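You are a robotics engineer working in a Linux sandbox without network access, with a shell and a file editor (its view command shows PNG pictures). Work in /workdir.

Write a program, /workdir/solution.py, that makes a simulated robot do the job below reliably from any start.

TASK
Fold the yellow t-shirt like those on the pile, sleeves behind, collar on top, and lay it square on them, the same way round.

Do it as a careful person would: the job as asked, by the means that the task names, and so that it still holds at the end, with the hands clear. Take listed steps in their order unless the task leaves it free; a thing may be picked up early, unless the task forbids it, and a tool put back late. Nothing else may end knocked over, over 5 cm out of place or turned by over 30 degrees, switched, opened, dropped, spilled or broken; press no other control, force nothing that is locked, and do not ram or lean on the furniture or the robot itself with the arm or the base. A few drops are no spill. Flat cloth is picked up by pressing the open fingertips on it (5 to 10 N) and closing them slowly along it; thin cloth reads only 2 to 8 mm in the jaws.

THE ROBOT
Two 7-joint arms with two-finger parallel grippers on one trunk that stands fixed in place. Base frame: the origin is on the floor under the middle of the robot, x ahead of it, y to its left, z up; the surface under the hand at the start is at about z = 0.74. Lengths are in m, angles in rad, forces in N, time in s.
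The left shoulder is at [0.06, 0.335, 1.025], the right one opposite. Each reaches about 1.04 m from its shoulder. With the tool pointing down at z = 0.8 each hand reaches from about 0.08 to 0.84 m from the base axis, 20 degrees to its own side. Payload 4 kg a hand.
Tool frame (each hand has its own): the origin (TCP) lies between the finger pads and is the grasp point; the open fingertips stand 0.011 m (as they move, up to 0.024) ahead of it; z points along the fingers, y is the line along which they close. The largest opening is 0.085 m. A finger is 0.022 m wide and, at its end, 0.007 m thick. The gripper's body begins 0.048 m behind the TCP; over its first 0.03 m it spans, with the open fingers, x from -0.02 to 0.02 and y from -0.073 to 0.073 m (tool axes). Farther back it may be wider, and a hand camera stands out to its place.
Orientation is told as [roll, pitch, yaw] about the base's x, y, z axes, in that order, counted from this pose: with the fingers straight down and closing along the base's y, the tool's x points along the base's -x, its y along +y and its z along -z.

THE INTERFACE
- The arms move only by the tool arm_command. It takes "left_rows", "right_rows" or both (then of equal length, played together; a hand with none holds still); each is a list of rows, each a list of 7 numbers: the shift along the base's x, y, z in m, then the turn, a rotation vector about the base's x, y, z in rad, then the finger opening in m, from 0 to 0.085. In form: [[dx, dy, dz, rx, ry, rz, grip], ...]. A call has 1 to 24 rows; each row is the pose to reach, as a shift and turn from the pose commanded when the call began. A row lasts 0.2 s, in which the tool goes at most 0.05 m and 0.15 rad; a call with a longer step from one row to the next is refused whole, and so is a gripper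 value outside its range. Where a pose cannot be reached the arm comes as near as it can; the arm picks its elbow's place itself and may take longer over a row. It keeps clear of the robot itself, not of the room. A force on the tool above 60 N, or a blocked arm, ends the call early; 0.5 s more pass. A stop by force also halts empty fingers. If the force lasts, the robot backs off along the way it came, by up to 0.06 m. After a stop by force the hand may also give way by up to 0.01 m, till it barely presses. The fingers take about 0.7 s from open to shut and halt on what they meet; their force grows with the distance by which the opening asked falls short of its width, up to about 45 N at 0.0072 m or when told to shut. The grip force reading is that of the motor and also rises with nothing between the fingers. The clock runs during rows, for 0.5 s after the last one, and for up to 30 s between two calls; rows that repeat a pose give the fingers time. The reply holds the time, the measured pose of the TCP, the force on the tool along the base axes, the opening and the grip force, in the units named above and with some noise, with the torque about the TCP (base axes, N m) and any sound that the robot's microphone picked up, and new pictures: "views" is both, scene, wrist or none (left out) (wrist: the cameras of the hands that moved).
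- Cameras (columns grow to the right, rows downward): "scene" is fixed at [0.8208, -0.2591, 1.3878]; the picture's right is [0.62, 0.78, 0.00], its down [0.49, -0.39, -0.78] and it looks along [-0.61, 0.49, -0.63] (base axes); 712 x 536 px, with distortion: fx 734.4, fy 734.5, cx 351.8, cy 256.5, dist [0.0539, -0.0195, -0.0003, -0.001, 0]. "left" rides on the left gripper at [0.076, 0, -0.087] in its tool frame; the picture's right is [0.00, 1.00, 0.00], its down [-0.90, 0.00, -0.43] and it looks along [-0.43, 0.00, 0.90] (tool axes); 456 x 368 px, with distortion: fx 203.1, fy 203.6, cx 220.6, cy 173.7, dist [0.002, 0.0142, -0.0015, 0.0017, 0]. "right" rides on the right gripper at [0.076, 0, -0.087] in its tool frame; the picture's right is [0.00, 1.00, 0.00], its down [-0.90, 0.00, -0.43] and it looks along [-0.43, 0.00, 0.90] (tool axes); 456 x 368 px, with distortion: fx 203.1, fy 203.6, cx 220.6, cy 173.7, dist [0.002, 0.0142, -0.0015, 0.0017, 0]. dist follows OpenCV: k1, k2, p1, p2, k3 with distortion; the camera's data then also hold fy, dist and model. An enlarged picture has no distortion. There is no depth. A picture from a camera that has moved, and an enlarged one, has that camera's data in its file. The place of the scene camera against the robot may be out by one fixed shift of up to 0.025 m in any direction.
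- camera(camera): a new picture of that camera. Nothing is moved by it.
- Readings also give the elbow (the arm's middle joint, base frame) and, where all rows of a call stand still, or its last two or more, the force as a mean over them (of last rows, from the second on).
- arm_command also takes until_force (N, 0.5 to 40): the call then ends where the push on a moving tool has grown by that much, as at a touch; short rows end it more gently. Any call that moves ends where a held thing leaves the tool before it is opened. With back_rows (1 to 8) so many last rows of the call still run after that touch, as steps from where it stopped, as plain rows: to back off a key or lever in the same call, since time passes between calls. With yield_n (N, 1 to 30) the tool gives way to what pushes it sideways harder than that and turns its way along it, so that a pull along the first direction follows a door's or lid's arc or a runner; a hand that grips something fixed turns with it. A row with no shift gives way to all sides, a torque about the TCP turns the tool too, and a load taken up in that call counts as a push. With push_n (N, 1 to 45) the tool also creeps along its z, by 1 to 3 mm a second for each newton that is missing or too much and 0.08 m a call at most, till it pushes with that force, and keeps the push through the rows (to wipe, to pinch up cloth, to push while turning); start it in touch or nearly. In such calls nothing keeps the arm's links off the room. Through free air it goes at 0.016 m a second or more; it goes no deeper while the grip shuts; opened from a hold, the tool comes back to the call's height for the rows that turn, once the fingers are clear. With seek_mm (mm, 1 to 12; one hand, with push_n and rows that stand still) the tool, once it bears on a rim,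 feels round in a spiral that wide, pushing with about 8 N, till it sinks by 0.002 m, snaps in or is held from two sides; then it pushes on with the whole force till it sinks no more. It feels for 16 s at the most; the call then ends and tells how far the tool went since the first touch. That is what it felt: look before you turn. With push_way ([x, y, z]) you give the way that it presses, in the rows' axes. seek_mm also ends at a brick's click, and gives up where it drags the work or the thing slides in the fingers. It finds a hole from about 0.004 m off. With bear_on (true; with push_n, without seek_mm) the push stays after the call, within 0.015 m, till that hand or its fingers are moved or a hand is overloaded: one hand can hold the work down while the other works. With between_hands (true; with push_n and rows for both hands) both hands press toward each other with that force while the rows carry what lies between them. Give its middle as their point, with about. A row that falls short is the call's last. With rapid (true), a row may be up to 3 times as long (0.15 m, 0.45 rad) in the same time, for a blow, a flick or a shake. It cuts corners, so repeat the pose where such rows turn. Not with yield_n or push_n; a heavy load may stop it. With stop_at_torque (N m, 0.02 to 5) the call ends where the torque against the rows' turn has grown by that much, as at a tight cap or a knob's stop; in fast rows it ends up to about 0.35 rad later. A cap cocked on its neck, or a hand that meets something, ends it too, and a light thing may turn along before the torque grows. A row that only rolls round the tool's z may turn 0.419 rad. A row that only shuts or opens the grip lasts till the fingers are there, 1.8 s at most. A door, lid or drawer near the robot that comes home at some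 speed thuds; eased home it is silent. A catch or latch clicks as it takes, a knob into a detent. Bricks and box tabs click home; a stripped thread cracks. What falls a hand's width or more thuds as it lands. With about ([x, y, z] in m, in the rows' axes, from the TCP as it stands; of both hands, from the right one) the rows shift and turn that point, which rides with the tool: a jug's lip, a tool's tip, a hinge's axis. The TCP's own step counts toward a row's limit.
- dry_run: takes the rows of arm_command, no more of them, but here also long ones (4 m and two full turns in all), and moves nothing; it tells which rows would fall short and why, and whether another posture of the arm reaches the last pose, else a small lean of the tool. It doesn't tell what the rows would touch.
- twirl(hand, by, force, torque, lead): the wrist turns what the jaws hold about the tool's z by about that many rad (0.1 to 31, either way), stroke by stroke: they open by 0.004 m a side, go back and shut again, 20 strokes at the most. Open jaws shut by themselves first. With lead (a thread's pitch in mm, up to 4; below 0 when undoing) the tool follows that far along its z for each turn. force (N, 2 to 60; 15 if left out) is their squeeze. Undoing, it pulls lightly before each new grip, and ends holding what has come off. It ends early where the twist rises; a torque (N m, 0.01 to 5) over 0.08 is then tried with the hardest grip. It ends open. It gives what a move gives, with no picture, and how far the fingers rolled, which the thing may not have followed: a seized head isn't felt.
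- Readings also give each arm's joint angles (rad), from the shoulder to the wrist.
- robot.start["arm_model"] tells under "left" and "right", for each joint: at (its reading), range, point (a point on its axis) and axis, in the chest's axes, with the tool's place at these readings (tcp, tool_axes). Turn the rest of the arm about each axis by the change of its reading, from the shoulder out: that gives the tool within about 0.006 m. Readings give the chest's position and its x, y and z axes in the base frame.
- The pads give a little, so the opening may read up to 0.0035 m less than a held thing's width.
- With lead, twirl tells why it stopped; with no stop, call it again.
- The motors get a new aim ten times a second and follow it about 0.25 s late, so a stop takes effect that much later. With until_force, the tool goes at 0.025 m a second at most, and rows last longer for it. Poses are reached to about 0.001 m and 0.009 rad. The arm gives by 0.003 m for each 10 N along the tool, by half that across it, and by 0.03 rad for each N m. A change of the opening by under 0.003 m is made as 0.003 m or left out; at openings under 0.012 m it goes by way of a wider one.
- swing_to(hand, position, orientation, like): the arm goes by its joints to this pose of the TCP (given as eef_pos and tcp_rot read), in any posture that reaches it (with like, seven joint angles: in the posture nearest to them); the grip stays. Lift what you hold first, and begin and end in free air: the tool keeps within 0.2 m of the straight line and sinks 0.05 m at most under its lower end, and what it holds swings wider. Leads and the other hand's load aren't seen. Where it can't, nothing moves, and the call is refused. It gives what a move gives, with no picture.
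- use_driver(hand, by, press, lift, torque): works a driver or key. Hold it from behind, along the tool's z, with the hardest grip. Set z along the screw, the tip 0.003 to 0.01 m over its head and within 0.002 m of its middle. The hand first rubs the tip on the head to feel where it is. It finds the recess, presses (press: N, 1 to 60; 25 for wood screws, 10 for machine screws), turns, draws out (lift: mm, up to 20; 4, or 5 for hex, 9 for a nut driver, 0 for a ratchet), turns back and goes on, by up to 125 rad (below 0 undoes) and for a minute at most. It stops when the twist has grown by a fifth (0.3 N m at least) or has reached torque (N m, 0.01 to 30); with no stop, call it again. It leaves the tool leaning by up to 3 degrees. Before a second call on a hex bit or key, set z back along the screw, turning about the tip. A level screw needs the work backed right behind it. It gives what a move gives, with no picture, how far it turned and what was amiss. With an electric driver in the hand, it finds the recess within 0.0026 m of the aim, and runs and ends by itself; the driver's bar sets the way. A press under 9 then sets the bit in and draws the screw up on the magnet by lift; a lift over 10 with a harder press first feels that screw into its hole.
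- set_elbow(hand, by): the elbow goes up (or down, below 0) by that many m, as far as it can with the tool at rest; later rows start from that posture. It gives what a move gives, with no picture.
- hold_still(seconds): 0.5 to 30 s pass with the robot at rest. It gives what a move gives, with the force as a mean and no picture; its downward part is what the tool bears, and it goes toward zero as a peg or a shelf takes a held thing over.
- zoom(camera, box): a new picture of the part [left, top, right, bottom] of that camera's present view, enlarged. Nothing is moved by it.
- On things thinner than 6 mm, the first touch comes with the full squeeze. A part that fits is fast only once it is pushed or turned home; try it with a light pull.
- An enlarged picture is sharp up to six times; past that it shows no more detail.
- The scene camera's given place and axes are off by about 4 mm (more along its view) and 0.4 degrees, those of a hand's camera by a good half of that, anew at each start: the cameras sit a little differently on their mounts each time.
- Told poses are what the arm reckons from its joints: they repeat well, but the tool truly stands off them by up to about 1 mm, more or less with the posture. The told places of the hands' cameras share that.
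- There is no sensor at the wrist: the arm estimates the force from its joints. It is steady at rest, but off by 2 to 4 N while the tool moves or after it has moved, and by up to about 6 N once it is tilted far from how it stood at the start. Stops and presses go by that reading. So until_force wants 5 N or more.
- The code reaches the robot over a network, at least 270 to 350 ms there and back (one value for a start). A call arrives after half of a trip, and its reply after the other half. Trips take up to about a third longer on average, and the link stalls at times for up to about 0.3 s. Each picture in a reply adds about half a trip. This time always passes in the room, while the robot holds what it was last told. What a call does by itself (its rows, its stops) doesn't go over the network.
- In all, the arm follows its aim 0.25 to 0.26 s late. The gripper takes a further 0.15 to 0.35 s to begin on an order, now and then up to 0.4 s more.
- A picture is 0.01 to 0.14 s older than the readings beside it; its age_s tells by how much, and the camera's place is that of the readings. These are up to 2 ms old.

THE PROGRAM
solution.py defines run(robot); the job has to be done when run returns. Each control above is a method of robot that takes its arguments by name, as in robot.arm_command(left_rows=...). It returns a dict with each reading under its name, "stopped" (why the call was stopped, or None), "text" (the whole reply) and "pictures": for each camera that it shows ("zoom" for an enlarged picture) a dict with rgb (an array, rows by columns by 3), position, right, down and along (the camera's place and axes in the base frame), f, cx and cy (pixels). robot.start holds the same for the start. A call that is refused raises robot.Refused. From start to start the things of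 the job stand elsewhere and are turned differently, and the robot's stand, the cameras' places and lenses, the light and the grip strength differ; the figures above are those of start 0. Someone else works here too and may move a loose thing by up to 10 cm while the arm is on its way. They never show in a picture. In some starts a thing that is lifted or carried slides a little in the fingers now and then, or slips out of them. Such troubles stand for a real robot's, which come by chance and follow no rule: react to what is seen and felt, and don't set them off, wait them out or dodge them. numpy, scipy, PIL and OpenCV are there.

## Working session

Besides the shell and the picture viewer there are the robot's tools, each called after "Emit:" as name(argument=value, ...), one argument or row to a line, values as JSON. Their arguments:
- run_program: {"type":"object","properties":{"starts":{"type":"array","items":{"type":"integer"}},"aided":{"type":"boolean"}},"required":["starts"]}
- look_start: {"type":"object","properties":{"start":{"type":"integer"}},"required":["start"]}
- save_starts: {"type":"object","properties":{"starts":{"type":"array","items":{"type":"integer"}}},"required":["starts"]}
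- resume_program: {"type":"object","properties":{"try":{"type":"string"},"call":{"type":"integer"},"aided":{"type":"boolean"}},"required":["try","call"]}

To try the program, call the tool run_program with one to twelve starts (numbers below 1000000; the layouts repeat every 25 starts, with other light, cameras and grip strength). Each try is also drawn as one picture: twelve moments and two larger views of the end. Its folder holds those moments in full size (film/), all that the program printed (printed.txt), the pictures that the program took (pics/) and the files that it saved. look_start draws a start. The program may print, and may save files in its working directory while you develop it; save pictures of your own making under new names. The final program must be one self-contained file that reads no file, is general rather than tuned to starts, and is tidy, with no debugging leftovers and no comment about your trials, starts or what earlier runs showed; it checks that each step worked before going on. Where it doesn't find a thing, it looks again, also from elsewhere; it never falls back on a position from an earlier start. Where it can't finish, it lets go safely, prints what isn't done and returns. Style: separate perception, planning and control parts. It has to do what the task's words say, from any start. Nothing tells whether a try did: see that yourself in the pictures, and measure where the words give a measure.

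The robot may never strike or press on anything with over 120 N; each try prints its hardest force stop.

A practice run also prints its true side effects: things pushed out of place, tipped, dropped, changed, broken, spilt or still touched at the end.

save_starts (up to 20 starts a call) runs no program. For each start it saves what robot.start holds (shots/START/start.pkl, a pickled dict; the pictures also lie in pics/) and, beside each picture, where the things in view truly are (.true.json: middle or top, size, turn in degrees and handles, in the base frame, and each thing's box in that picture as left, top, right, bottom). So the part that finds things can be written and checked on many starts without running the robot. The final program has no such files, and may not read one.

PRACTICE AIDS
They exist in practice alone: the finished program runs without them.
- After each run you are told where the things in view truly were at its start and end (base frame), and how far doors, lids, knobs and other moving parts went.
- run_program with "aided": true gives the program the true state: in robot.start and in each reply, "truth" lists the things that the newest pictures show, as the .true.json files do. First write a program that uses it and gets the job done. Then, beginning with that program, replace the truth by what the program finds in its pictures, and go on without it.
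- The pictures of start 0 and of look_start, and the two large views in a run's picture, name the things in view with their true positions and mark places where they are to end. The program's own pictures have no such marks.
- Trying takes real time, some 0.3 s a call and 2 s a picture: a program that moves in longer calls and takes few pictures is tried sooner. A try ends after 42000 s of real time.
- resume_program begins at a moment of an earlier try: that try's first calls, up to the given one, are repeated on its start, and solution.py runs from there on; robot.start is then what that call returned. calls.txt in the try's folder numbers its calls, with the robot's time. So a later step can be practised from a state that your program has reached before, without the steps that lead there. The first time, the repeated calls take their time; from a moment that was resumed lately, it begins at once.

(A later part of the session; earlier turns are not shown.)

View /workdir/tmp/b.png

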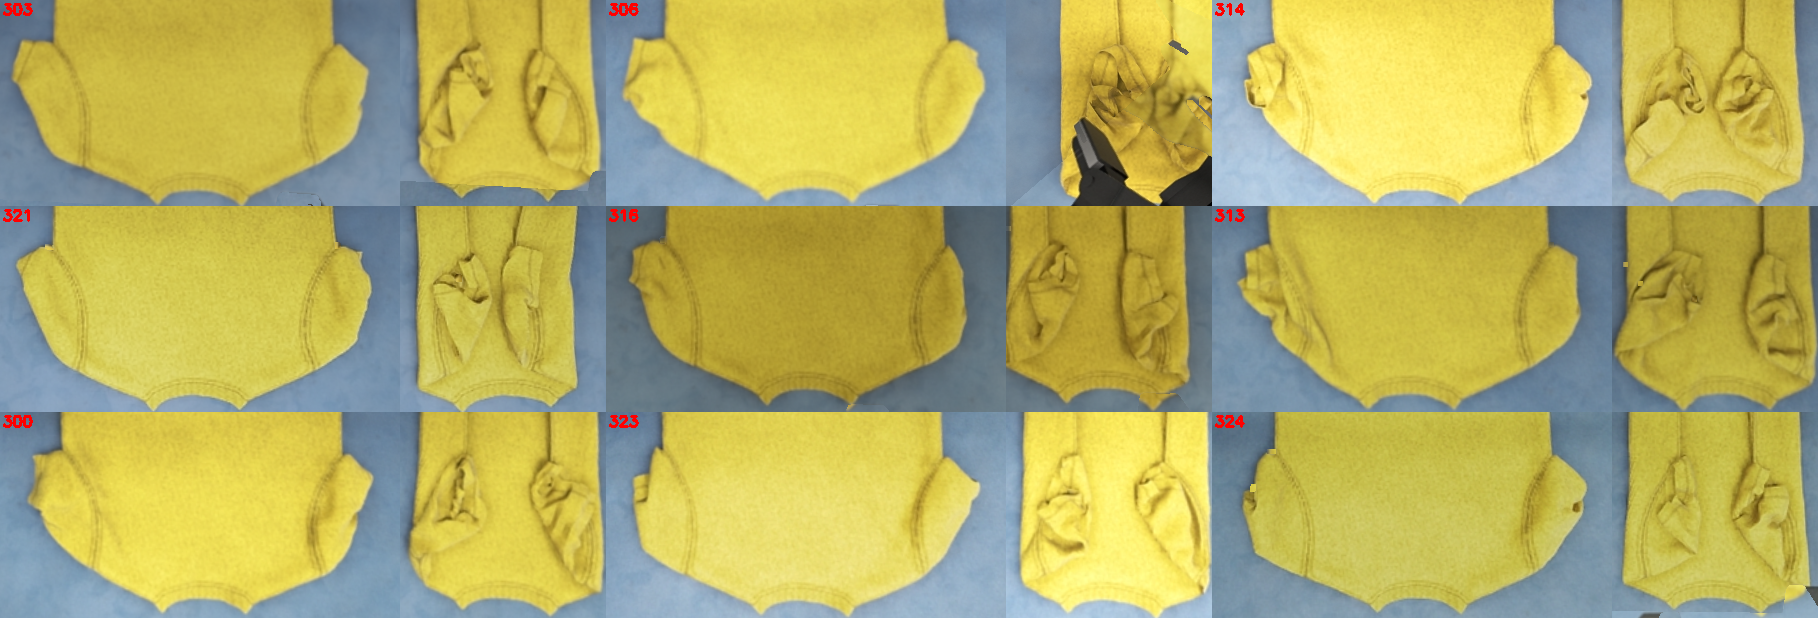

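View /workdir/tmp/a.png

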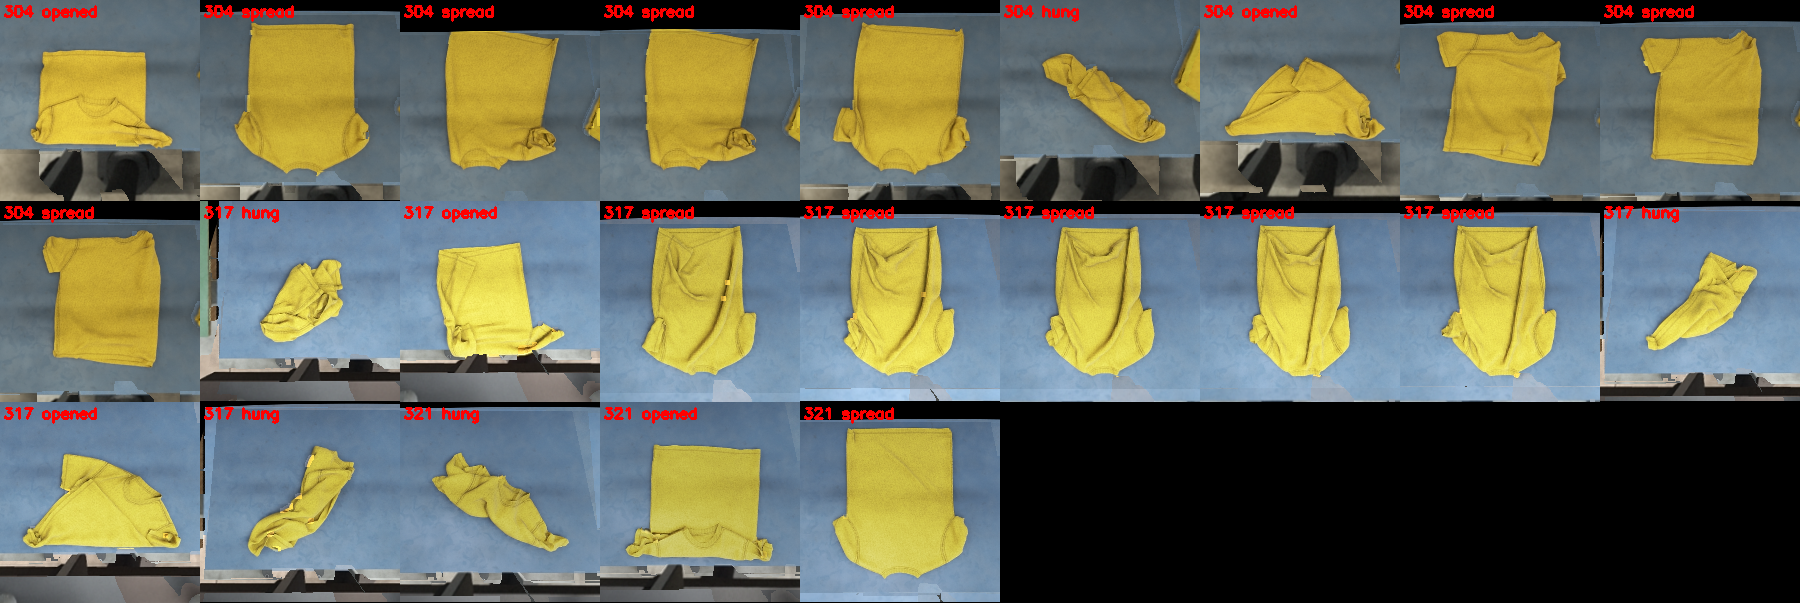

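```bash
cd /workdir; cat src/a_base.py src/b_see.py
```

```text
"""Fold a crumpled t-shirt and lay it on the pile of folded ones."""
from collections import namedtuple
from itertools import product

import cv2
import numpy as np
from scipy.spatial.transform import Rotation

HANDS = ('left', 'right')
SIDE = {'left': 1, 'right': -1}
OTHER = {'left': 'right', 'right': 'left'}
SHOULDER = {hand: np.array([0.06, 0.335 * SIDE[hand], 1.025]) for hand in HANDS}
TABLE_Z, TABLE_DEPTH = 0.74, 0.70
SHIRT_LENGTH, HEM_WIDTH, COLLAR_WIDTH = 0.485, 0.345, 0.11
TIME_LIMIT = 800
def note(*a): pass


# ======================================================================== geometry

def unit(v):
    v = np.asarray(v, float)
    return v / max(np.linalg.norm(v), 1e-9)


def distance(a, b):
    return float(np.linalg.norm(np.asarray(a, float) - b))


def at(xy, z):
    return np.array([xy[0], xy[1], z], float)


def across(v):
    """The vector a quarter turn to the left of v."""
    return np.array([-v[1], v[0]])


def corners(frame, length, width):
    return np.array([frame.point(a * length / 2, b * width / 2) for a, b in ((1, 1), (-1, 1), (-1, -1), (1, -1))])


def heading(v):
    return float(np.degrees(np.arctan2(v[1], v[0])))


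def direction(degrees):
    return np.array([np.cos(np.radians(degrees)), np.sin(np.radians(degrees))])


def wrap(degrees):
    return (degrees + 180) % 360 - 180


class Frame:
    """A frame on the table: u runs along the axis, v to its left."""

    def __init__(self, origin, axis):
        self.origin, self.axis = np.asarray(origin, float), unit(axis)
        self.left = across(self.axis)
        self.heading = heading(self.axis)

    def point(self, u, v):
        return self.origin + u * self.axis + v * self.left

    def local(self, points):
        return (np.asarray(points) - self.origin) @ np.array([self.axis, self.left]).T


# ======================================================================== perception

CELL = 0.002
CORNER = np.array([1.20, 0.90])
SHAPE = (550, 1050)
GRID = CORNER - np.moveaxis(np.indices(SHAPE), 0, -1) * CELL

Table = namedtuple('Table', 'front left')
Box = namedtuple('Box', 'frame length width fill')
Edge = namedtuple('Edge', 'left right inward flaw')
Shirt = namedtuple('Shirt', 'frame length width outline')
Collar = namedtuple('Collar', 'clarity point')


def project(picture, points):
    """Pixel columns and rows of base-frame points, and whether the gripper may hide them."""
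    d = np.asarray(points, float) - picture['position']
    depth = np.maximum(d @ picture['along'], 1e-3)
    x, y = d @ picture['right'] / depth, d @ picture['down'] / depth
    hidden = y > 0.10 + 0.5 * np.maximum(abs(x) - 0.6, 0)
    if 'dist' in picture:
        k1, k2, p1, p2, k3 = picture['dist']
        r2 = np.minimum(x * x + y * y, 3.0)
        g = 1 + r2 * (k1 + r2 * (k2 + r2 * k3))
        x, y = (x * g + 2 * p1 * x * y + p2 * (r2 + 2 * x * x),
                y * g + p1 * (r2 + 2 * y * y) + 2 * p2 * x * y)
    return picture['cx'] + picture['f'] * x, picture['cy'] + picture.get('fy', picture['f']) * y, hidden


def top_view(picture, z, grid=GRID):
    """A hand camera's picture laid onto the plane at height z, and where it surely shows that plane."""
    u, v, hidden = project(picture, np.dstack([grid, np.full(grid.shape[:2], z)]))
    rgb = cv2.remap(picture['rgb'], u.astype('f4'), v.astype('f4'), cv2.INTER_LINEAR).astype('f4')
    rows, columns = picture['rgb'].shape[:2]
    inside = (u > 1) & (u < columns - 2) & (v > 1) & (v < rows - 2)
    return rgb * inside[..., None], inside & ~hidden


def is_yellow(rgb):
    return np.minimum(rgb[..., 0], rgb[..., 1]) - rgb[..., 2] > np.minimum(0.25 * (rgb.max(-1) + 25), 42)


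def is_blue(rgb):
    return rgb[..., 2] > 1.25 * rgb[..., 0] + 10


def cloth_mask(pictures, z):
    """The cells at height z that are yellow in every picture that shows them."""
    yes, no = np.zeros(SHAPE, bool), np.zeros(SHAPE, bool)
    for picture in pictures:
        rgb, seen = top_view(picture, z)
        yellow = is_yellow(rgb)
        yes |= yellow
        no |= seen & ~yellow
    return cv2.morphologyEx((yes & ~no).astype('u1'), cv2.MORPH_OPEN, np.ones((3, 3)))


def area(outline):
    return cv2.contourArea(outline.astype('f4'))


def centre(outline):
    m = cv2.moments(outline.astype('f4'))
    return np.array([m['m10'], m['m01']]) / m['m00']


def outlines(mask, least=0.012):
    """The outlines of the larger patches, as points on the table in anticlockwise order."""
    found = [CORNER - c[:, 0, ::-1] * CELL for c in cv2.findContours(mask, cv2.RETR_EXTERNAL, cv2.CHAIN_APPROX_NONE)[0]]
    found = [c for c in found if area(c) > least]
    return [c if cv2.contourArea(c.astype('f4'), True) > 0 else c[::-1] for c in found]


def find_table(pictures):
    """The front and left edges of the bluish top that surrounds the cloth."""
    top = np.zeros(SHAPE, 'u1')
    for picture in pictures:
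        rgb, seen = top_view(picture, TABLE_Z)
        rgb = cv2.blur(rgb, (5, 5)) + 1
        cloth = is_yellow(rgb)
        gap = cv2.distanceTransform((~cloth).astype('u1'), cv2.DIST_L2, 3) * CELL
        around = seen & (gap > 0.02) & (gap < 0.05)
        if not around.any():
            continue
        blueness = np.log(rgb[..., 2] ** 2 / (rgb[..., 0] * rgb[..., 1]))
        top |= cloth | (blueness > np.median(blueness[around]) - 0.3) & (rgb[..., 2] > 0.55 * np.median(rgb[around][:, 2]))
    found = outlines(cv2.morphologyEx(top, cv2.MORPH_OPEN, np.ones((15, 15))), 0.3)
    if not found:
        return None
    x, y = max(found, key=area).T
    return Table(float(np.percentile(x, 10)), float(np.percentile(y, 95)))


def fit_box(outline, axis):
    """The rectangle that most of an outline follows, with its u axis the one nearest to axis."""
    best = None
    for angle in heading(axis) + np.arange(-45, 45, 1.0):
        local = Frame((0, 0), direction(angle)).local(outline)
        low, high = np.percentile(local, [9, 91], axis=0)
        gaps = np.minimum(abs(local - low), abs(local - high)).min(1)
        cost = np.minimum(gaps, 0.012).mean()
        if best is None or cost < best[0]:
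            best = cost, angle, low, high
    _, angle, low, high = best
    frame = Frame(Frame((0, 0), direction(angle)).point(*(low + high) / 2), direction(angle))
    length, width = high - low
    return Box(frame, length, width, area(outline) / np.prod(np.ptp(frame.local(outline), axis=0)))


def long_axis(outline):
    m = cv2.moments(outline.astype('f4'))
    return direction(np.degrees(np.arctan2(2 * m['mu11'], m['mu20'] - m['mu02'])) / 2)


def tip(outline, way, inset):
    """A point just inside the outline where it reaches farthest in a direction."""
    reach = outline @ way
    near = outline[reach > reach.max() - 0.005]
    side = np.median(near @ across(way))
    return way * (reach.max() - inset) + across(way) * side


def find_hem(outline, spread):
    """The edge most like a hem (straight, as wide, with square corners) among those that face within spread of ahead."""
    best = None
    count = len(outline)
    for angle in range(-spread, spread + 1, 4):
        out = direction(angle)
        first, last = (int(np.argmax(outline @ (out + side * 0.6 * across(out)))) for side in (-1, 1))
        right, left = outline[first], outline[last]
        width = distance(left, right)
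        if not 0.22 < width < 0.41:
            continue
        frame = Frame((left + right) / 2, -across(left - right))
        local = frame.local(outline)
        along = local[np.arange(first, first + (last - first) % count + 1) % count]
        sides = [local[(start + step * np.arange(15, 45)) % count] for start, step in ((first, -1), (last, 1))]
        flaw = (2 * abs(along[:, 0]).mean() + np.mean([abs(abs(side[:, 1]) - width / 2).mean() for side in sides])
                + 0.25 * max(abs(width - HEM_WIDTH) - 0.02, 0))
        if flaw < (best.flaw if best else 0.05):
            best = Edge(left, right, -frame.axis, flaw)
    return best


def measure_shirt(outline, axis):
    """A shirt that lies out lengthwise; its frame runs from between the collar's tips to the middle of the hem."""
    frame = Frame(centre(outline), axis)
    for _ in range(2):
        u, v = frame.local(outline).T
        first = np.argmin(u)
        second = np.argmin(u + (abs(abs(v - v[first]) - COLLAR_WIDTH) > 0.03))
        neck = (outline[first] + outline[second]) / 2
        end = np.median(u[u > u.max() - 0.03])
        sides = v[abs(u - end + 0.05) < 0.03]
        hem = frame.point(end, (sides.max() + sides.min()) / 2)
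        frame = Frame(neck, hem - neck)
    return Shirt(frame, distance(hem, neck), np.ptp(sides), outline)


def recentred(shirt, half):
    """With its left side folded, a shirt's middle line meets the hem half the folded width from that side."""
    if not 2 * half + 0.035 < shirt.width < HEM_WIDTH - 0.035:
        return shirt
    hem = shirt.frame.point(shirt.length, shirt.width / 2 - half)
    return shirt._replace(frame=Frame(shirt.frame.origin, hem - shirt.frame.origin))


def flanks(shirt, side):
    """How far one side stands off the middle line, at even steps from the shoulder to the hem."""
    u, v = shirt.frame.local(shirt.outline).T
    return np.array([(side * v)[abs(u - at_u) < 0.02].max(initial=0) for at_u in np.linspace(0.07, shirt.length - 0.03, 10)])


def lies_flat(shirt):
    """Whether a shirt shows its full length and width, with both sleeves out."""
    sides = np.array([flanks(shirt, side) for side in (1, -1)])
    return (abs(shirt.length - SHIRT_LENGTH) < 0.03 and abs(sides[:, 5:] - HEM_WIDTH / 2).max() < 0.022
            and sides[:, :4].max(1).min() > HEM_WIDTH / 2 + 0.018 and area(shirt.outline) > 0.9 * SHIRT_LENGTH * HEM_WIDTH)


def overhang(outline, box):
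    """How far an outline sticks out of a box."""
    return float((abs(box.frame.local(outline)) - (box.length / 2, box.width / 2)).max())


def far_edge(box):
    return Frame(box.frame.point(box.length / 2, 0), box.frame.axis)


def fault_of(outline, box, collar, model):
    """What keeps a folded shirt from being like a model; None if nothing does."""
    note('packet', *box[1:], overhang(outline, box), collar.clarity, box.frame.local(collar.point))
    if max(abs(box.length - model.length), abs(box.width - model.width)) > 0.035:
        return 'it is not of the size of the pile'
    if box.fill < 0.8 or overhang(outline, box) > 0.025:
        return 'it is not square'
    if collar.clarity < 0.9 or abs(box.frame.local(collar.point)[1]) > 0.04:
        return 'its collar does not show in the middle'
    return None


def has_moved(picture, outline, point):
    """Whether a close picture shows table inside an outline, or cloth well outside it, around a point."""
    grid = np.asarray(point) + (np.moveaxis(np.indices((35, 35)), 0, -1) - 17) * 0.004
    rgb, seen = top_view(picture, TABLE_Z + 0.01, grid)
    contour = outline.astype('f4')
    depth = np.reshape([cv2.pointPolygonTest(contour, xy, True) for xy in grid.reshape(-1, 2).tolist()], seen.shape)
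    wrong = seen & ((depth > 0.012) & is_blue(rgb) | (depth < -0.025) & is_yellow(rgb))
    note('moved', int(wrong.sum()), int(seen.sum()))
    return wrong.sum() > 12


def find_collar(picture, z, edge):
    """How clearly the deep neckline of a shirt's front shows at an edge whose frame points outward, and its lowest point."""
    grid = edge.origin + (np.moveaxis(np.indices((150, 260)), 0, -1) - 130) * 0.001 @ np.array([edge.axis, edge.left])
    rgb, _ = top_view(picture, z, grid)
    cloth = cv2.erode(is_yellow(rgb).astype('u1'), np.ones((11, 11))) > 0
    best = Collar(0.0, edge.origin)
    if cloth.mean() < 0.3:
        return best
    shade = np.log(rgb[..., 0] + rgb[..., 1] + 1)
    seams = cv2.GaussianBlur(shade, (0, 0), 4.0) - cv2.GaussianBlur(shade, (0, 0), 1.2)
    seams = np.clip(seams / (np.percentile(abs(seams[cloth]), 60) + 1e-6), -3, 3) * cloth
    s = np.linspace(-1, 1, 60)
    for half, power, skew in product((40, 45, 50, 55), (1.8, 2.2, 2.6), (-8, -4, 0, 4, 8)):
        curve = np.rint([25 + 40 * abs(s) ** power, 75 + half * s + skew * s * s]).astype(int).T
        pieces = np.array([seams[row:row + 60, column:column + 111] for row, column in curve]).reshape(6, 10, 60, 111).mean(1)
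        clarity = np.sort(pieces, axis=0)[:4].mean(0)
        row, column = np.unravel_index(np.argmax(clarity), clarity.shape)
        if clarity[row, column] > best.clarity:
            best = Collar(float(clarity[row, column]), grid[25 + row, 75 + column])
    return best


def zoom_box(picture, points):
    """The part of a picture, in its own proportions, that shows some points."""
    pixels = np.array(project(picture, points)[:2]).T
    size = np.array(picture['rgb'].shape[1::-1])
    half = size * np.clip((np.ptp(pixels, axis=0) / size).max(), 0.2, 1.0) / 2
    middle = np.clip((pixels.min(0) + pixels.max(0)) / 2, half, size - half)
    return [int(x) for x in (*middle - half, *middle + half)]
```

```bash
cd /workdir; cat src/c_plan.py src/d_arms.py
```

```text
# ======================================================================== planning
# A pose is [x, y, z, turn, lean x, lean y, opening], with angles in degrees. The fingers point down,
# leaning by so much toward x and y. The camera is on the side of the heading turn, and the fingers
# close across that heading.

UPPER_ARM, FOREARM, HAND = 0.421, 0.314, 0.31
FINGERTIP = 0.02
REACH = 0.975

Site = namedtuple('Site', 'y near hem')
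Plan = namedtuple('Plan', 'grips path spots')


def swing_rotation(lean):
    return Rotation.from_rotvec(at(-across(lean), 0), degrees=True)


def tool_axes(pose):
    return (swing_rotation(pose[4:6]) * Rotation.from_euler('z', pose[3], degrees=True)).as_matrix() @ np.diag([1.0, -1.0, -1.0])


def pointing(lean):
    angle = np.radians(np.linalg.norm(lean))
    return at(unit(lean) * np.sin(angle), -np.cos(angle))


def fingertips(pose):
    return pose[:3] + FINGERTIP * pointing(pose[4:6])


def tilt_of(pose):
    """How far the fingers lean toward the camera's side."""
    return float(pose[4:6] @ direction(pose[3]))


def bearing(hand, point):
    return heading(np.asarray(point[:2]) - SHOULDER[hand][:2])


def unwrapped(hand, point, turn, most=180):
    towards = bearing(hand, point)
    return towards + np.clip(wrap(turn - towards), -most, most)


def strain(hand, tips, lean):
    """Above 0 where the arm would be too stretched, too folded or its wrist too bent."""
    z = pointing(lean)
    wrist = tips - (HAND + FINGERTIP) * z - SHOULDER[hand]
    d = np.linalg.norm(wrist)
    if not 0.27 < d < 0.70:
        return max(d - 0.70, 0.27 - d) * 10
    a = (UPPER_ARM ** 2 - FOREARM ** 2 + d * d) / (2 * d)
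    elbow = wrist / d * a + unit([0, 0, 1] - wrist * wrist[2] / d ** 2) * np.sqrt(UPPER_ARM ** 2 - a * a)
    return max(np.degrees(np.arccos(np.clip(unit(wrist - elbow) @ z, -1, 1))) / 108 - 1, 0)


def reaching(hand, tips, turn, wished, opening):
    """The pose that has the fingertips at a point; the hand leans on from the lean wished as far as its reach needs."""
    out = direction(bearing(hand, tips))
    leans = (wished + extra * out for extra in sorted(range(-40, 91, 2), key=abs))
    lean = min((lean for lean in leans if np.linalg.norm(lean) < 90), key=lambda lean: strain(hand, tips, lean))
    return np.array([*tips - FINGERTIP * pointing(lean), unwrapped(hand, tips, turn, 135), *lean, opening])


def holding(hand, xy, z, turn, tilt=0, opening=0.0):
    return reaching(hand, at(xy, z), turn, tilt * direction(turn), opening)


def moved(hand, pose, shift, opening=None):
    return reaching(hand, fingertips(pose) + shift, pose[3], pose[4:6], pose[6] if opening is None else opening)


def level_angles(hand, tips, turn, tilt):
    """The turn and tilt nearest to those wished in which both fingertips reach a point at one height."""
    turn, towards = unwrapped(hand, tips, turn, 130), bearing(hand, tips)
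    options = [(t, k) for t in np.linspace(turn, towards, 13) for k in tilt + np.arange(-60, 61, 3) if -21 <= k <= 58]
    return min(options, key=lambda o: 1000 * strain(hand, tips, o[1] * direction(o[0])) + abs(o[0] - turn) + abs(o[1] - tilt))


def pinching(hand, xy, z, turn, tilt=0, opening=0.04):
    """The pose in which the open fingertips press on cloth that lies on a surface at height z."""
    turn, tilt = level_angles(hand, at(xy, z), turn, tilt)
    ahead = 0.024 - 0.93 * (0.0572 - np.sqrt(0.0572 ** 2 - (max(opening, 0.01) / 2 - 0.005) ** 2))
    sin, cos = np.sin(np.radians(tilt)), np.cos(np.radians(tilt))
    back = ahead * sin - 0.011 * cos * np.clip(tilt / 15, -1, 1)
    return np.array([*np.asarray(xy) - direction(turn) * back, z + 0.001 + ahead * cos + 0.011 * abs(sin),
                     turn, *tilt * direction(turn), opening])


def viewing(hand, xy, z=1.22, tilt=12, turn=0):
    return holding(hand, xy, z, turn, tilt, 0.085)


def shifted(pose, shift, opening=None):
    return np.array([*pose[:3] + shift, *pose[3:6], pose[6] if opening is None else opening])


def raised(hand, pose, rise):
    return moved(hand, pose, [0, 0, rise])


def abreast(middle, half, z, tilt=0):
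    """Poses for both hands, side by side about a point."""
    points = {hand: np.add(middle, [0, SIDE[hand] * half]) for hand in HANDS}
    return {hand: holding(hand, xy, z, 0.6 * bearing(hand, xy), tilt) for hand, xy in points.items()}


def work_site(table, pile):
    """Where the shirt is folded: its middle line between the pile and the table's end, and its near and far limits."""
    y = np.clip(0, max(pile.origin[1] + 0.42, table.left - 0.5), table.left - 0.28)
    return Site(y, max(table.front, 0.235) + 0.07, np.clip(0.83, table.front + 0.52, table.front + TABLE_DEPTH - 0.06))


def end_grip(hand, outline, way):
    """The pinch on the end of a heap that reaches farthest in a direction."""
    return pinching(hand, tip(outline, way, 0.005), TABLE_Z, heading(way), -12, V['bite'])


def hem_grips(hem):
    """The pinches just inside the two corners of a hem."""
    line = unit(hem.left - hem.right)
    spots = [hem.left + 0.015 * (hem.inward - line), hem.right + 0.015 * (hem.inward + line)]
    facing = np.sign(line[1])
    return {hand: pinching(hand, xy, TABLE_Z, heading(-facing * hem.inward)) for hand, xy in zip(HANDS, spots[::int(facing) or 1])}


def side_grips(shirt, same):
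    """The hand of one side takes the hem's corner there, and the other hand the end of the sleeve; gives points and pinches."""
    frame, side, other = shirt.frame, SIDE[same], OTHER[same]
    u, v = frame.local(shirt.outline).T
    corner = shirt.outline[np.argmax(u + side * v)] - 0.014 * frame.axis - 0.008 * side * frame.left
    sleeve = tip(shirt.outline[u < shirt.length / 2], side * frame.left, 0.010)
    turn = side * max(15, abs(bearing(other, sleeve)) - 30) if V['sleeve'] else bearing(other, sleeve)
    return {same: (corner, pinching(same, corner, TABLE_Z, bearing(same, corner), 0, 0.022)),
            other: (sleeve, pinching(other, sleeve, TABLE_Z, turn, 39, 0.022))}


def plan_side_fold(shirt, same, half):
    """Fold what stands out on one side over a line half the folded width from the middle."""
    frame, side = shirt.frame, SIDE[same]
    grips, spots = {}, {}
    for hand, (xy, grip) in side_grips(shirt, same).items():
        u, v = frame.local(xy)
        line = half if hand == same else half + 0.010
        if side * v > line + 0.02:
            gathered = grip[6] / 4 * abs(direction(grip[3]) @ frame.axis)
            grips[hand], spots[hand] = grip, frame.point(u, side * (2 * line + gathered) - v)
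    path = []
    for share, rise in ((0.08, 0.45), (0.28, 0.9), (0.5, 1.0), (0.72, 0.85), (0.92, 0.3), (1.0, 0.0)):
        path.append({'step': 0.04})
        for hand, grip in grips.items():
            start, end = fingertips(grip), at(spots[hand], TABLE_Z + 0.022)
            tips = start + share * (end - start)
            path[-1][hand] = holding(hand, tips[:2], tips[2] + rise * max(distance(start, end) / 4, 0.02), grip[3], tilt_of(grip))
    return Plan(grips, path, spots)


def plan_turning_over(shirt, site):
    """Lift a flat shirt by its left side and lay it down toward the right, like a page."""
    grips = {hand: grip for hand, (_, grip) in side_grips(shirt, 'left').items()}

    def both(y, z):
        return {hand: holding(hand, [fingertips(grip)[0], site.y + y], z, grip[3], tilt_of(grip)) for hand, grip in grips.items()}
    return Plan(grips, [both(0.16, 0.85), both(0.12, 1.17), both(0.17, 1.15), both(-0.17, 0.80), both(-0.2, 0.765)], None)


def plan_half_fold(strip):
    """Take the shoulders, with the fingers closing along the strip, and carry them over to the hem."""
    frame = strip.frame
    u, v = frame.local(strip.outline).T
    shoulders = {}
    for hand, side in SIDE.items():
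        off = side * min(0.082, flanks(strip, side)[0] - 0.015)
        shoulders[hand] = u[abs(v - off) < 0.004].min() + 0.012, off
    grips = {hand: pinching(hand, frame.point(*shoulders[hand]), TABLE_Z, frame.heading + 90 * SIDE[hand]) for hand in HANDS}
    start = np.mean([shoulder[0] for shoulder in shoulders.values()])
    end = strip.length - start + V['over']
    stations = ((start + 0.02, 0.045), (start + 0.09, 0.12), (start + 0.17, 0.165), (end - 0.143, 0.155), (end - 0.048, 0.065), (end, 0.025))
    path = [{hand: holding(hand, frame.point(along, shoulders[hand][1] - 0.003 * SIDE[hand]), TABLE_Z + rise, grip[3], tilt_of(grip))
             for hand, grip in grips.items()} for along, rise in stations]
    return Plan(grips, path, None)


def plan_laying(outline, packet, pile, top):
    """Lift the folded shirt by its far corners, set its fold on the pile's near edge and lay the rest down away from it."""
    source, target = packet.frame, pile.frame
    u, v = source.local(outline).T
    turns = {'left': np.clip(bearing('left', target.point(0.095, 0.08)) - target.heading, -70, -35), 'right': 50}
    tilts = {'left': 48, 'right': 33}
    bite, places, grips = V['carry'], {}, {}
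    for hand, side in SIDE.items():
        far = u[abs(side * v - packet.width / 2 + 0.025) < 0.008].max(initial=0) - 0.001
        flank = (side * v)[abs(u - far + 0.035) < 0.012].max(initial=0) - 0.001
        inset = 0.011 + abs(across(direction(turns[hand]))) * (bite / 2 - 0.015)
        places[hand] = np.array([far - inset[0], side * (flank - inset[1])])
        grips[hand] = pinching(hand, source.point(*places[hand]), TABLE_Z, source.heading + turns[hand], tilts[hand], bite)
    start = np.mean([place[0] for place in places.values()])
    hang = start + packet.length / 2
    near = -pile.length / 2
    end = near + hang

    def point(frame, hand, along):
        return frame.point(along + places[hand][0] - start, places[hand][1] - SIDE[hand] * 0.006)

    def both(frame, along, z, step=0.047):
        return {'step': step, **{hand: holding(hand, point(frame, hand, along), z, grip[3] - source.heading + frame.heading, tilt_of(grip))
                                 for hand, grip in grips.items()}}
    path = [both(source, start - 0.015, TABLE_Z + 0.05), both(source, start - 0.08, TABLE_Z + 0.15), both(source, start - 0.17, top + hang + 0.05),
            both(target, near + 0.003, top + hang + 0.04, 0.035), both(target, near, top + hang + 0.005, 0.035),
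            both(target, end - hang / 2, top + hang * 0.58, 0.035), both(target, end - 0.02, top + 0.045, 0.035), both(target, end, top + 0.02, 0.035)]
    return Plan(grips, path, {hand: point(target, hand, end) for hand in HANDS})


def patting(hands, xy, z):
    """The hand and the pose that lay the fingers flattest over a point."""
    for tilt, turn, hand in product((75, 69, 63, 57, 51, 45, 36, 27), (0, -25, 25, -50, 50), hands):
        way = direction(bearing(hand, xy) + turn)
        tips = at(xy + 0.035 * way, z + 0.011)
        wrist = tips - (HAND + FINGERTIP) * pointing(tilt * way)
        if distance(wrist + [0, 0, 0.08], SHOULDER[hand]) > 0.32 and not any(strain(hand, tips + [0, 0, rise], tilt * way) for rise in (0, 0.08)):
            return hand, np.array([*tips - FINGERTIP * pointing(tilt * way), heading(way), *tilt * way, 0.04])
    return None, None


def push_poses(contact, normal, shift):
    """Waypoints in which the right hand's open fingers, side by side and leaning clear, push a side of the pile; or None."""
    ahead = abs(wrap(heading(normal) - bearing('right', contact + shift / 2))) < 90
    turn = unwrapped('right', contact, heading(normal if ahead else -normal))
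    tilts = sorted(range(6, 49, 3), key=lambda tilt: abs(tilt - 21)) if ahead else range(-6, 37, 3)
    start, end = contact - 0.045 * normal, contact + shift - 0.011 * normal
    ways = []
    for xy, rise, step in ((start, 0.05, 0.047), (start, 0.006, 0.025), (contact - 0.02 * normal, 0.006, 0.047),
                           (end, 0.006, 0.02), (end - 0.03 * normal, 0.01, 0.047)):
        tilt = next((tilt for tilt in tilts if not strain('right', at(xy, TABLE_Z + 0.015), tilt * direction(turn))), None)
        if tilt is None:
            return None
        lean = tilt * direction(turn)
        tips = at(xy, TABLE_Z + rise + 0.011 * abs(np.sin(np.radians(tilt))))
        ways.append({'right': np.array([*tips - 0.011 * pointing(lean), turn, *lean, 0.085]), 'step': step})
    return ways


def next_push(pile, target):
    """The waypoints of the next push that brings the pile toward a target, and the pile after it; or None."""
    frame = pile.frame
    error = target - frame.origin
    sides = [(sign * normal, size / 2 + 0.005) for normal, size in ((frame.axis, pile.length), (frame.left, pile.width)) for sign in (1, -1)]
    for normal, half in sorted(sides, key=lambda side: -side[0] @ error):
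        way = direction(heading(normal) + np.clip(wrap(heading(error) - heading(normal)), -20, 20))
        shift = way * min(error @ way, error @ normal / (way @ normal))
        ways = error @ normal > 0.01 and push_poses(frame.origin - way * half / (way @ normal), normal, shift)
        if ways:
            return ways, pile._replace(frame=Frame(frame.origin + shift, frame.axis))
    return None


def can_push(pile, target, table, keep_off):
    """Whether two pushes slide the pile there, on the table and clear of some points."""
    for _ in range(2):
        push = distance(pile.frame.origin, target) > 0.015 and next_push(pile, target)
        if push:
            pile = push[1]
            if (corners(pile.frame, pile.length, pile.width)[:, 0].min() < table.front - 0.01
                    or abs(pile.frame.local(keep_off)).max(1).min() < 0.15):
                return False
    return distance(pile.frame.origin, target) <= 0.015


def in_reach(frame, slack=0.0):
    """Whether the left hand reaches all along the left side of a pile."""
    return max(distance(at(frame.point(u, 0.08), z), SHOULDER['left']) for u, z in ((0.095, 0.79), (-0.11, 1.0))) < REACH + slack


def place_in_reach(pile, table, keep_off):
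    """The nearest place in reach of both hands to which the pile can be pushed, and from which it can be pushed back."""
    frame = pile.frame
    shifts = np.mgrid[-0.3:0.151:0.01, 0:0.451:0.01].reshape(2, -1).T.round(3)
    for shift in sorted(shifts, key=lambda s: np.hypot(1.2 * s[0], s[1]) + 0.4 * min(abs(s @ frame.axis), abs(s @ frame.left))):
        place = pile._replace(frame=Frame(frame.origin + shift, frame.axis))
        if (in_reach(place.frame) and can_push(pile, place.frame.origin, table, keep_off)
                and can_push(place, frame.origin, table, [[0, 0]])):
            return place.frame.origin
    return None


# ======================================================================== control

class Spoiled(Exception):
    """A step went wrong, and the shirt has to be spread out anew."""


class Stuck(Exception):
    """The job cannot be finished."""


class Arms:
    """Moves of the two arms, told as poses and waypoints."""

    TOLD = np.diag([-1.0, 1.0, -1.0])

    def __init__(self, robot):
        self.robot = robot
        self.state = robot.start
        self.opening = {hand: 0.085 for hand in HANDS}
        self.farthest = np.inf

    def axes(self, hand):
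        return Rotation.from_euler('xyz', self.state[hand + '_tcp_rot']).as_matrix() @ self.TOLD

    def pose(self, hand):
        position, axes = self.state[hand + '_eef_pos'], self.axes(hand)
        lean = unit(axes[:2, 2]) * np.degrees(np.arccos(np.clip(-axes[2, 2], -1, 1)))
        turn = heading(swing_rotation(lean).inv().apply(axes[:, 0]))
        return np.array([*position, unwrapped(hand, position, turn), *lean, self.opening[hand]])

    def shut(self):
        return [hand for hand in HANDS if self.opening[hand] < 0.005]

    def holds(self, hand):
        return self.state[hand + '_opening'] > 0.0012

    def push_up(self, hand):
        return self.state[hand + '_wrist_force'][2]

    def photo(self, hand):
        return self.robot.camera(camera=hand)['pictures'][hand]

    def close_up(self, hand, picture, points):
        return self.robot.zoom(camera=hand, box=zoom_box(picture, points))['pictures']['zoom']

    def swing(self, hand, pose):
        """Go to a pose by the joints, into a posture with the elbow up and the wrist unwound; by rows if that is refused."""
        angles = Rotation.from_matrix(tool_axes(pose) @ self.TOLD).as_euler('xyz')
        like = [-float(np.radians(bearing(hand, pose))), 0.4, 0.0, 1.5, 0.0, 1.0, 0.0]
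        try:
            self.state = self.robot.swing_to(hand=hand, position=pose[:3].tolist(), orientation=angles.tolist(), like=like)
        except self.robot.Refused:
            note('refused')
            self.move({hand: pose})

    def unwind(self, hand):
        """Bring an empty hand's arm back into its plain posture if it has wound itself up."""
        joints = self.state[hand + '_joint angles']
        if abs(joints[2]) < 1.7 and abs(joints[4]) < 1.5:
            return
        note('unwind', hand, joints)
        here, other = self.pose(hand), self.pose(OTHER[hand])
        xy = [0.47, SIDE[hand] * max(min(SIDE[hand] * here[1], 0.45), SIDE[hand] * other[1] + 0.28)]
        self.move({hand: holding(hand, xy, 0.95, bearing(hand, xy), 30, here[6])})
        self.swing(hand, holding(hand, xy, 0.98, bearing(hand, xy), 15))

    def go(self, poses):
        """Take empty hands to poses in free air."""
        for hand in poses:
            self.unwind(hand)
        self.move(poses)

    def track(self, ways):
        """Poses row by row through waypoints, which name hands and may set 'rows' or 'step'; kept off the wall."""
        now = {hand: self.pose(hand) for hand in HANDS if any(hand in way for way in ways)}
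        track = []
        for way in ways:
            goal = {hand: way.get(hand, pose) for hand, pose in now.items()}
            goal = {hand: shifted(pose, [min(self.farthest - fingertips(pose)[0], 0), 0, 0]) for hand, pose in goal.items()}
            step, count = way.get('step', 0.047), way.get('rows', 1)
            for hand in now:
                turns = Rotation.from_matrix([tool_axes(pose) for pose in np.linspace(now[hand], goal[hand], 7)])
                count = max(count, distance(now[hand][:3], goal[hand][:3]) / step,
                            6 * (turns[1:] * turns[:-1].inv()).magnitude().max() / 0.14)
            count = int(np.ceil(count))
            track += [{hand: now[hand] + (goal[hand] - now[hand]) * k / count for hand in now} for k in range(1, count + 1)]
            now = goal
        return track

    def rows(self, hand, poses):
        origin, axes = self.pose(hand)[:3], self.axes(hand)
        return [[*(pose[:3] - origin).tolist(), *Rotation.from_matrix(tool_axes(pose) @ axes.T).as_rotvec().tolist(),
                 float(np.clip(pose[6], 0, 0.085))] for pose in poses]

    def move(self, *ways, **options):
        """Follow waypoints, going on past rows that fall short; False if the arms were stopped."""
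        misses = 0
        while ways and misses < 3:
            track = self.track(ways)
            part, hands = track[:24], list(track[0])
            rows = {hand + '_rows': self.rows(hand, [row[hand] for row in part]) for hand in hands}
            self.state = self.robot.arm_command(**rows, **options)
            gaps = [max(distance(self.pose(hand)[:3], row[hand][:3]) for hand in hands) for row in part]
            arrived = gaps[-1] < 0.015 and not self.state['stopped']
            last = len(part) - 1 if arrived else int(np.argmin(gaps))
            self.opening.update({hand: part[last][hand][6] for hand in hands})
            if self.state['stopped']:
                return False
            ways = track[last + 1:] if arrived else track[min(last + 2, len(track) - 1):]
            misses += not arrived
        return True

    def carry(self, *ways, **options):
        """Follow waypoints with pinched cloth, and make sure that it is still held."""
        if not self.move(*ways, **options):
            raise Spoiled(f"the arms were stopped: {self.state['stopped']}")
        if not all(self.holds(hand) for hand in self.shut()):
            raise Spoiled('the cloth slipped out of the fingers')

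    def touch(self, hand, pose, clearance, force):
        """Lower a hand toward a pose until it bears on something, and lift it again; gives how far above the pose that was."""
        above = {hand: shifted(pose, [0, 0, clearance])}
        self.move({hand: raised(hand, pose, clearance + 0.05)}, above)
        before = self.push_up(hand)
        self.move({hand: pose}, until_force=force)
        height = self.pose(hand)[2] - pose[2] + max(self.push_up(hand) - before, 0) / 10000
        note('touch', height, self.push_up(hand) - before)
        self.move(above, {hand: raised(hand, pose, clearance + 0.05)})
        return height

    def press(self, grips, least):
        """Set the fingertips down at the grips and correct their height until each presses gently."""
        before = {hand: self.push_up(hand) for hand in grips}
        if not self.move({**{hand: shifted(pose, [0, 0, 0.02]) for hand, pose in grips.items()}, 'step': 0.035}, {**grips, 'rows': 2}):
            return False
        for _ in range(2):
            forces = {hand: self.push_up(hand) - before[hand] for hand in grips}
            note('press', {h: round(f, 1) for h, f in forces.items()})
            if all(least < force < 16 for force in forces.values()):
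                break
            self.move({hand: shifted(self.pose(hand), [0, 0, np.clip((force - 9) / 2500, -0.004, 0.004) - force / 3300])
                       for hand, force in forces.items()})
        return True

    def pinch(self, grips, middle, least=2.5):
        """Press the fingertips on the cloth and shut them; an empty hand tries again nearer to the cloth's middle."""
        for _ in range(3):
            if not self.press(grips, least):
                break
            self.move({hand: shifted(self.pose(hand), 0, 0.0) for hand in grips})
            grips = {hand: shifted(pose, at(0.008 * unit(middle - pose[:2]), 0)) for hand, pose in grips.items() if not self.holds(hand)}
            if not grips:
                return True
            note('empty', *grips)
            self.move({hand: shifted(self.pose(hand), [0, 0, 0.04]) for hand in grips},
                      {**{hand: shifted(pose, [0, 0, 0.04]) for hand, pose in grips.items()}, 'rows': 4})
        return False

    def let_go(self, hands, onward=(0, 0), rise=0.03):
        """Open the fingers, draw them on a little so that the cloth drops flat, and lift them."""
        poses = {hand: self.pose(hand) for hand in hands}
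        drawn = {hand: moved(hand, pose, at(onward, rise), 0.035) for hand, pose in poses.items()}
        self.move({hand: shifted(pose, [0, 0, 0.001], 0.035) for hand, pose in poses.items()},
                  {**{hand: shifted(pose, [0, 0, 0.003], 0.035) for hand, pose in poses.items()}, 'rows': 4},
                  {**drawn, 'step': 0.025 if rise < 0.02 else 0.047},
                  {hand: raised(hand, pose, 0.11 - rise) for hand, pose in drawn.items()})

    def smooth_open(self, spots, z, opening):
        """Set pinched cloth down on a surface at height z and open the fingers along it, which spreads the pinch."""
        now = {hand: self.pose(hand) for hand in spots}

        def low(z, opening, rows=1):
            return {**{hand: pinching(hand, xy, z, now[hand][3], tilt_of(now[hand]), opening) for hand, xy in spots.items()}, 'rows': rows}
        self.move(low(z, 0.0, 2))
        if not self.move(low(z, 0.02, 2), low(z, opening, 5), low(z, opening, 2), low(z + 0.05, opening),
                         {hand: raised(hand, low(z, opening)[hand], 0.12) for hand in spots}):
            self.let_go(spots)

    def shake(self):
        """Shake what hangs from the hands to and fro."""
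        poses = {hand: self.pose(hand) for hand in self.shut()}
        self.carry(*({**{hand: shifted(pose, [dx, 0, 0]) for hand, pose in poses.items()}, 'step': 0.14}
                     for dx in (0.06, -0.06, 0.06, -0.06, 0.06, -0.06, 0, 0, 0)), rapid=True)

    def pull_taut(self, middle, z, most):
        """Draw the hands apart until the cloth between them is taut; gives the half distance at which it barely is."""
        self.move(abreast(middle, most, z, 15), until_force=5)
        left, right = (fingertips(self.pose(hand)) for hand in HANDS)
        tension = np.subtract(self.state['left_wrist_force'], self.state['right_wrist_force']) @ unit(right - left) / 2
        note('taut', distance(left, right) / 2, tension)
        return distance(left, right) / 2 - max(tension - 1.5, 0) / 600
```

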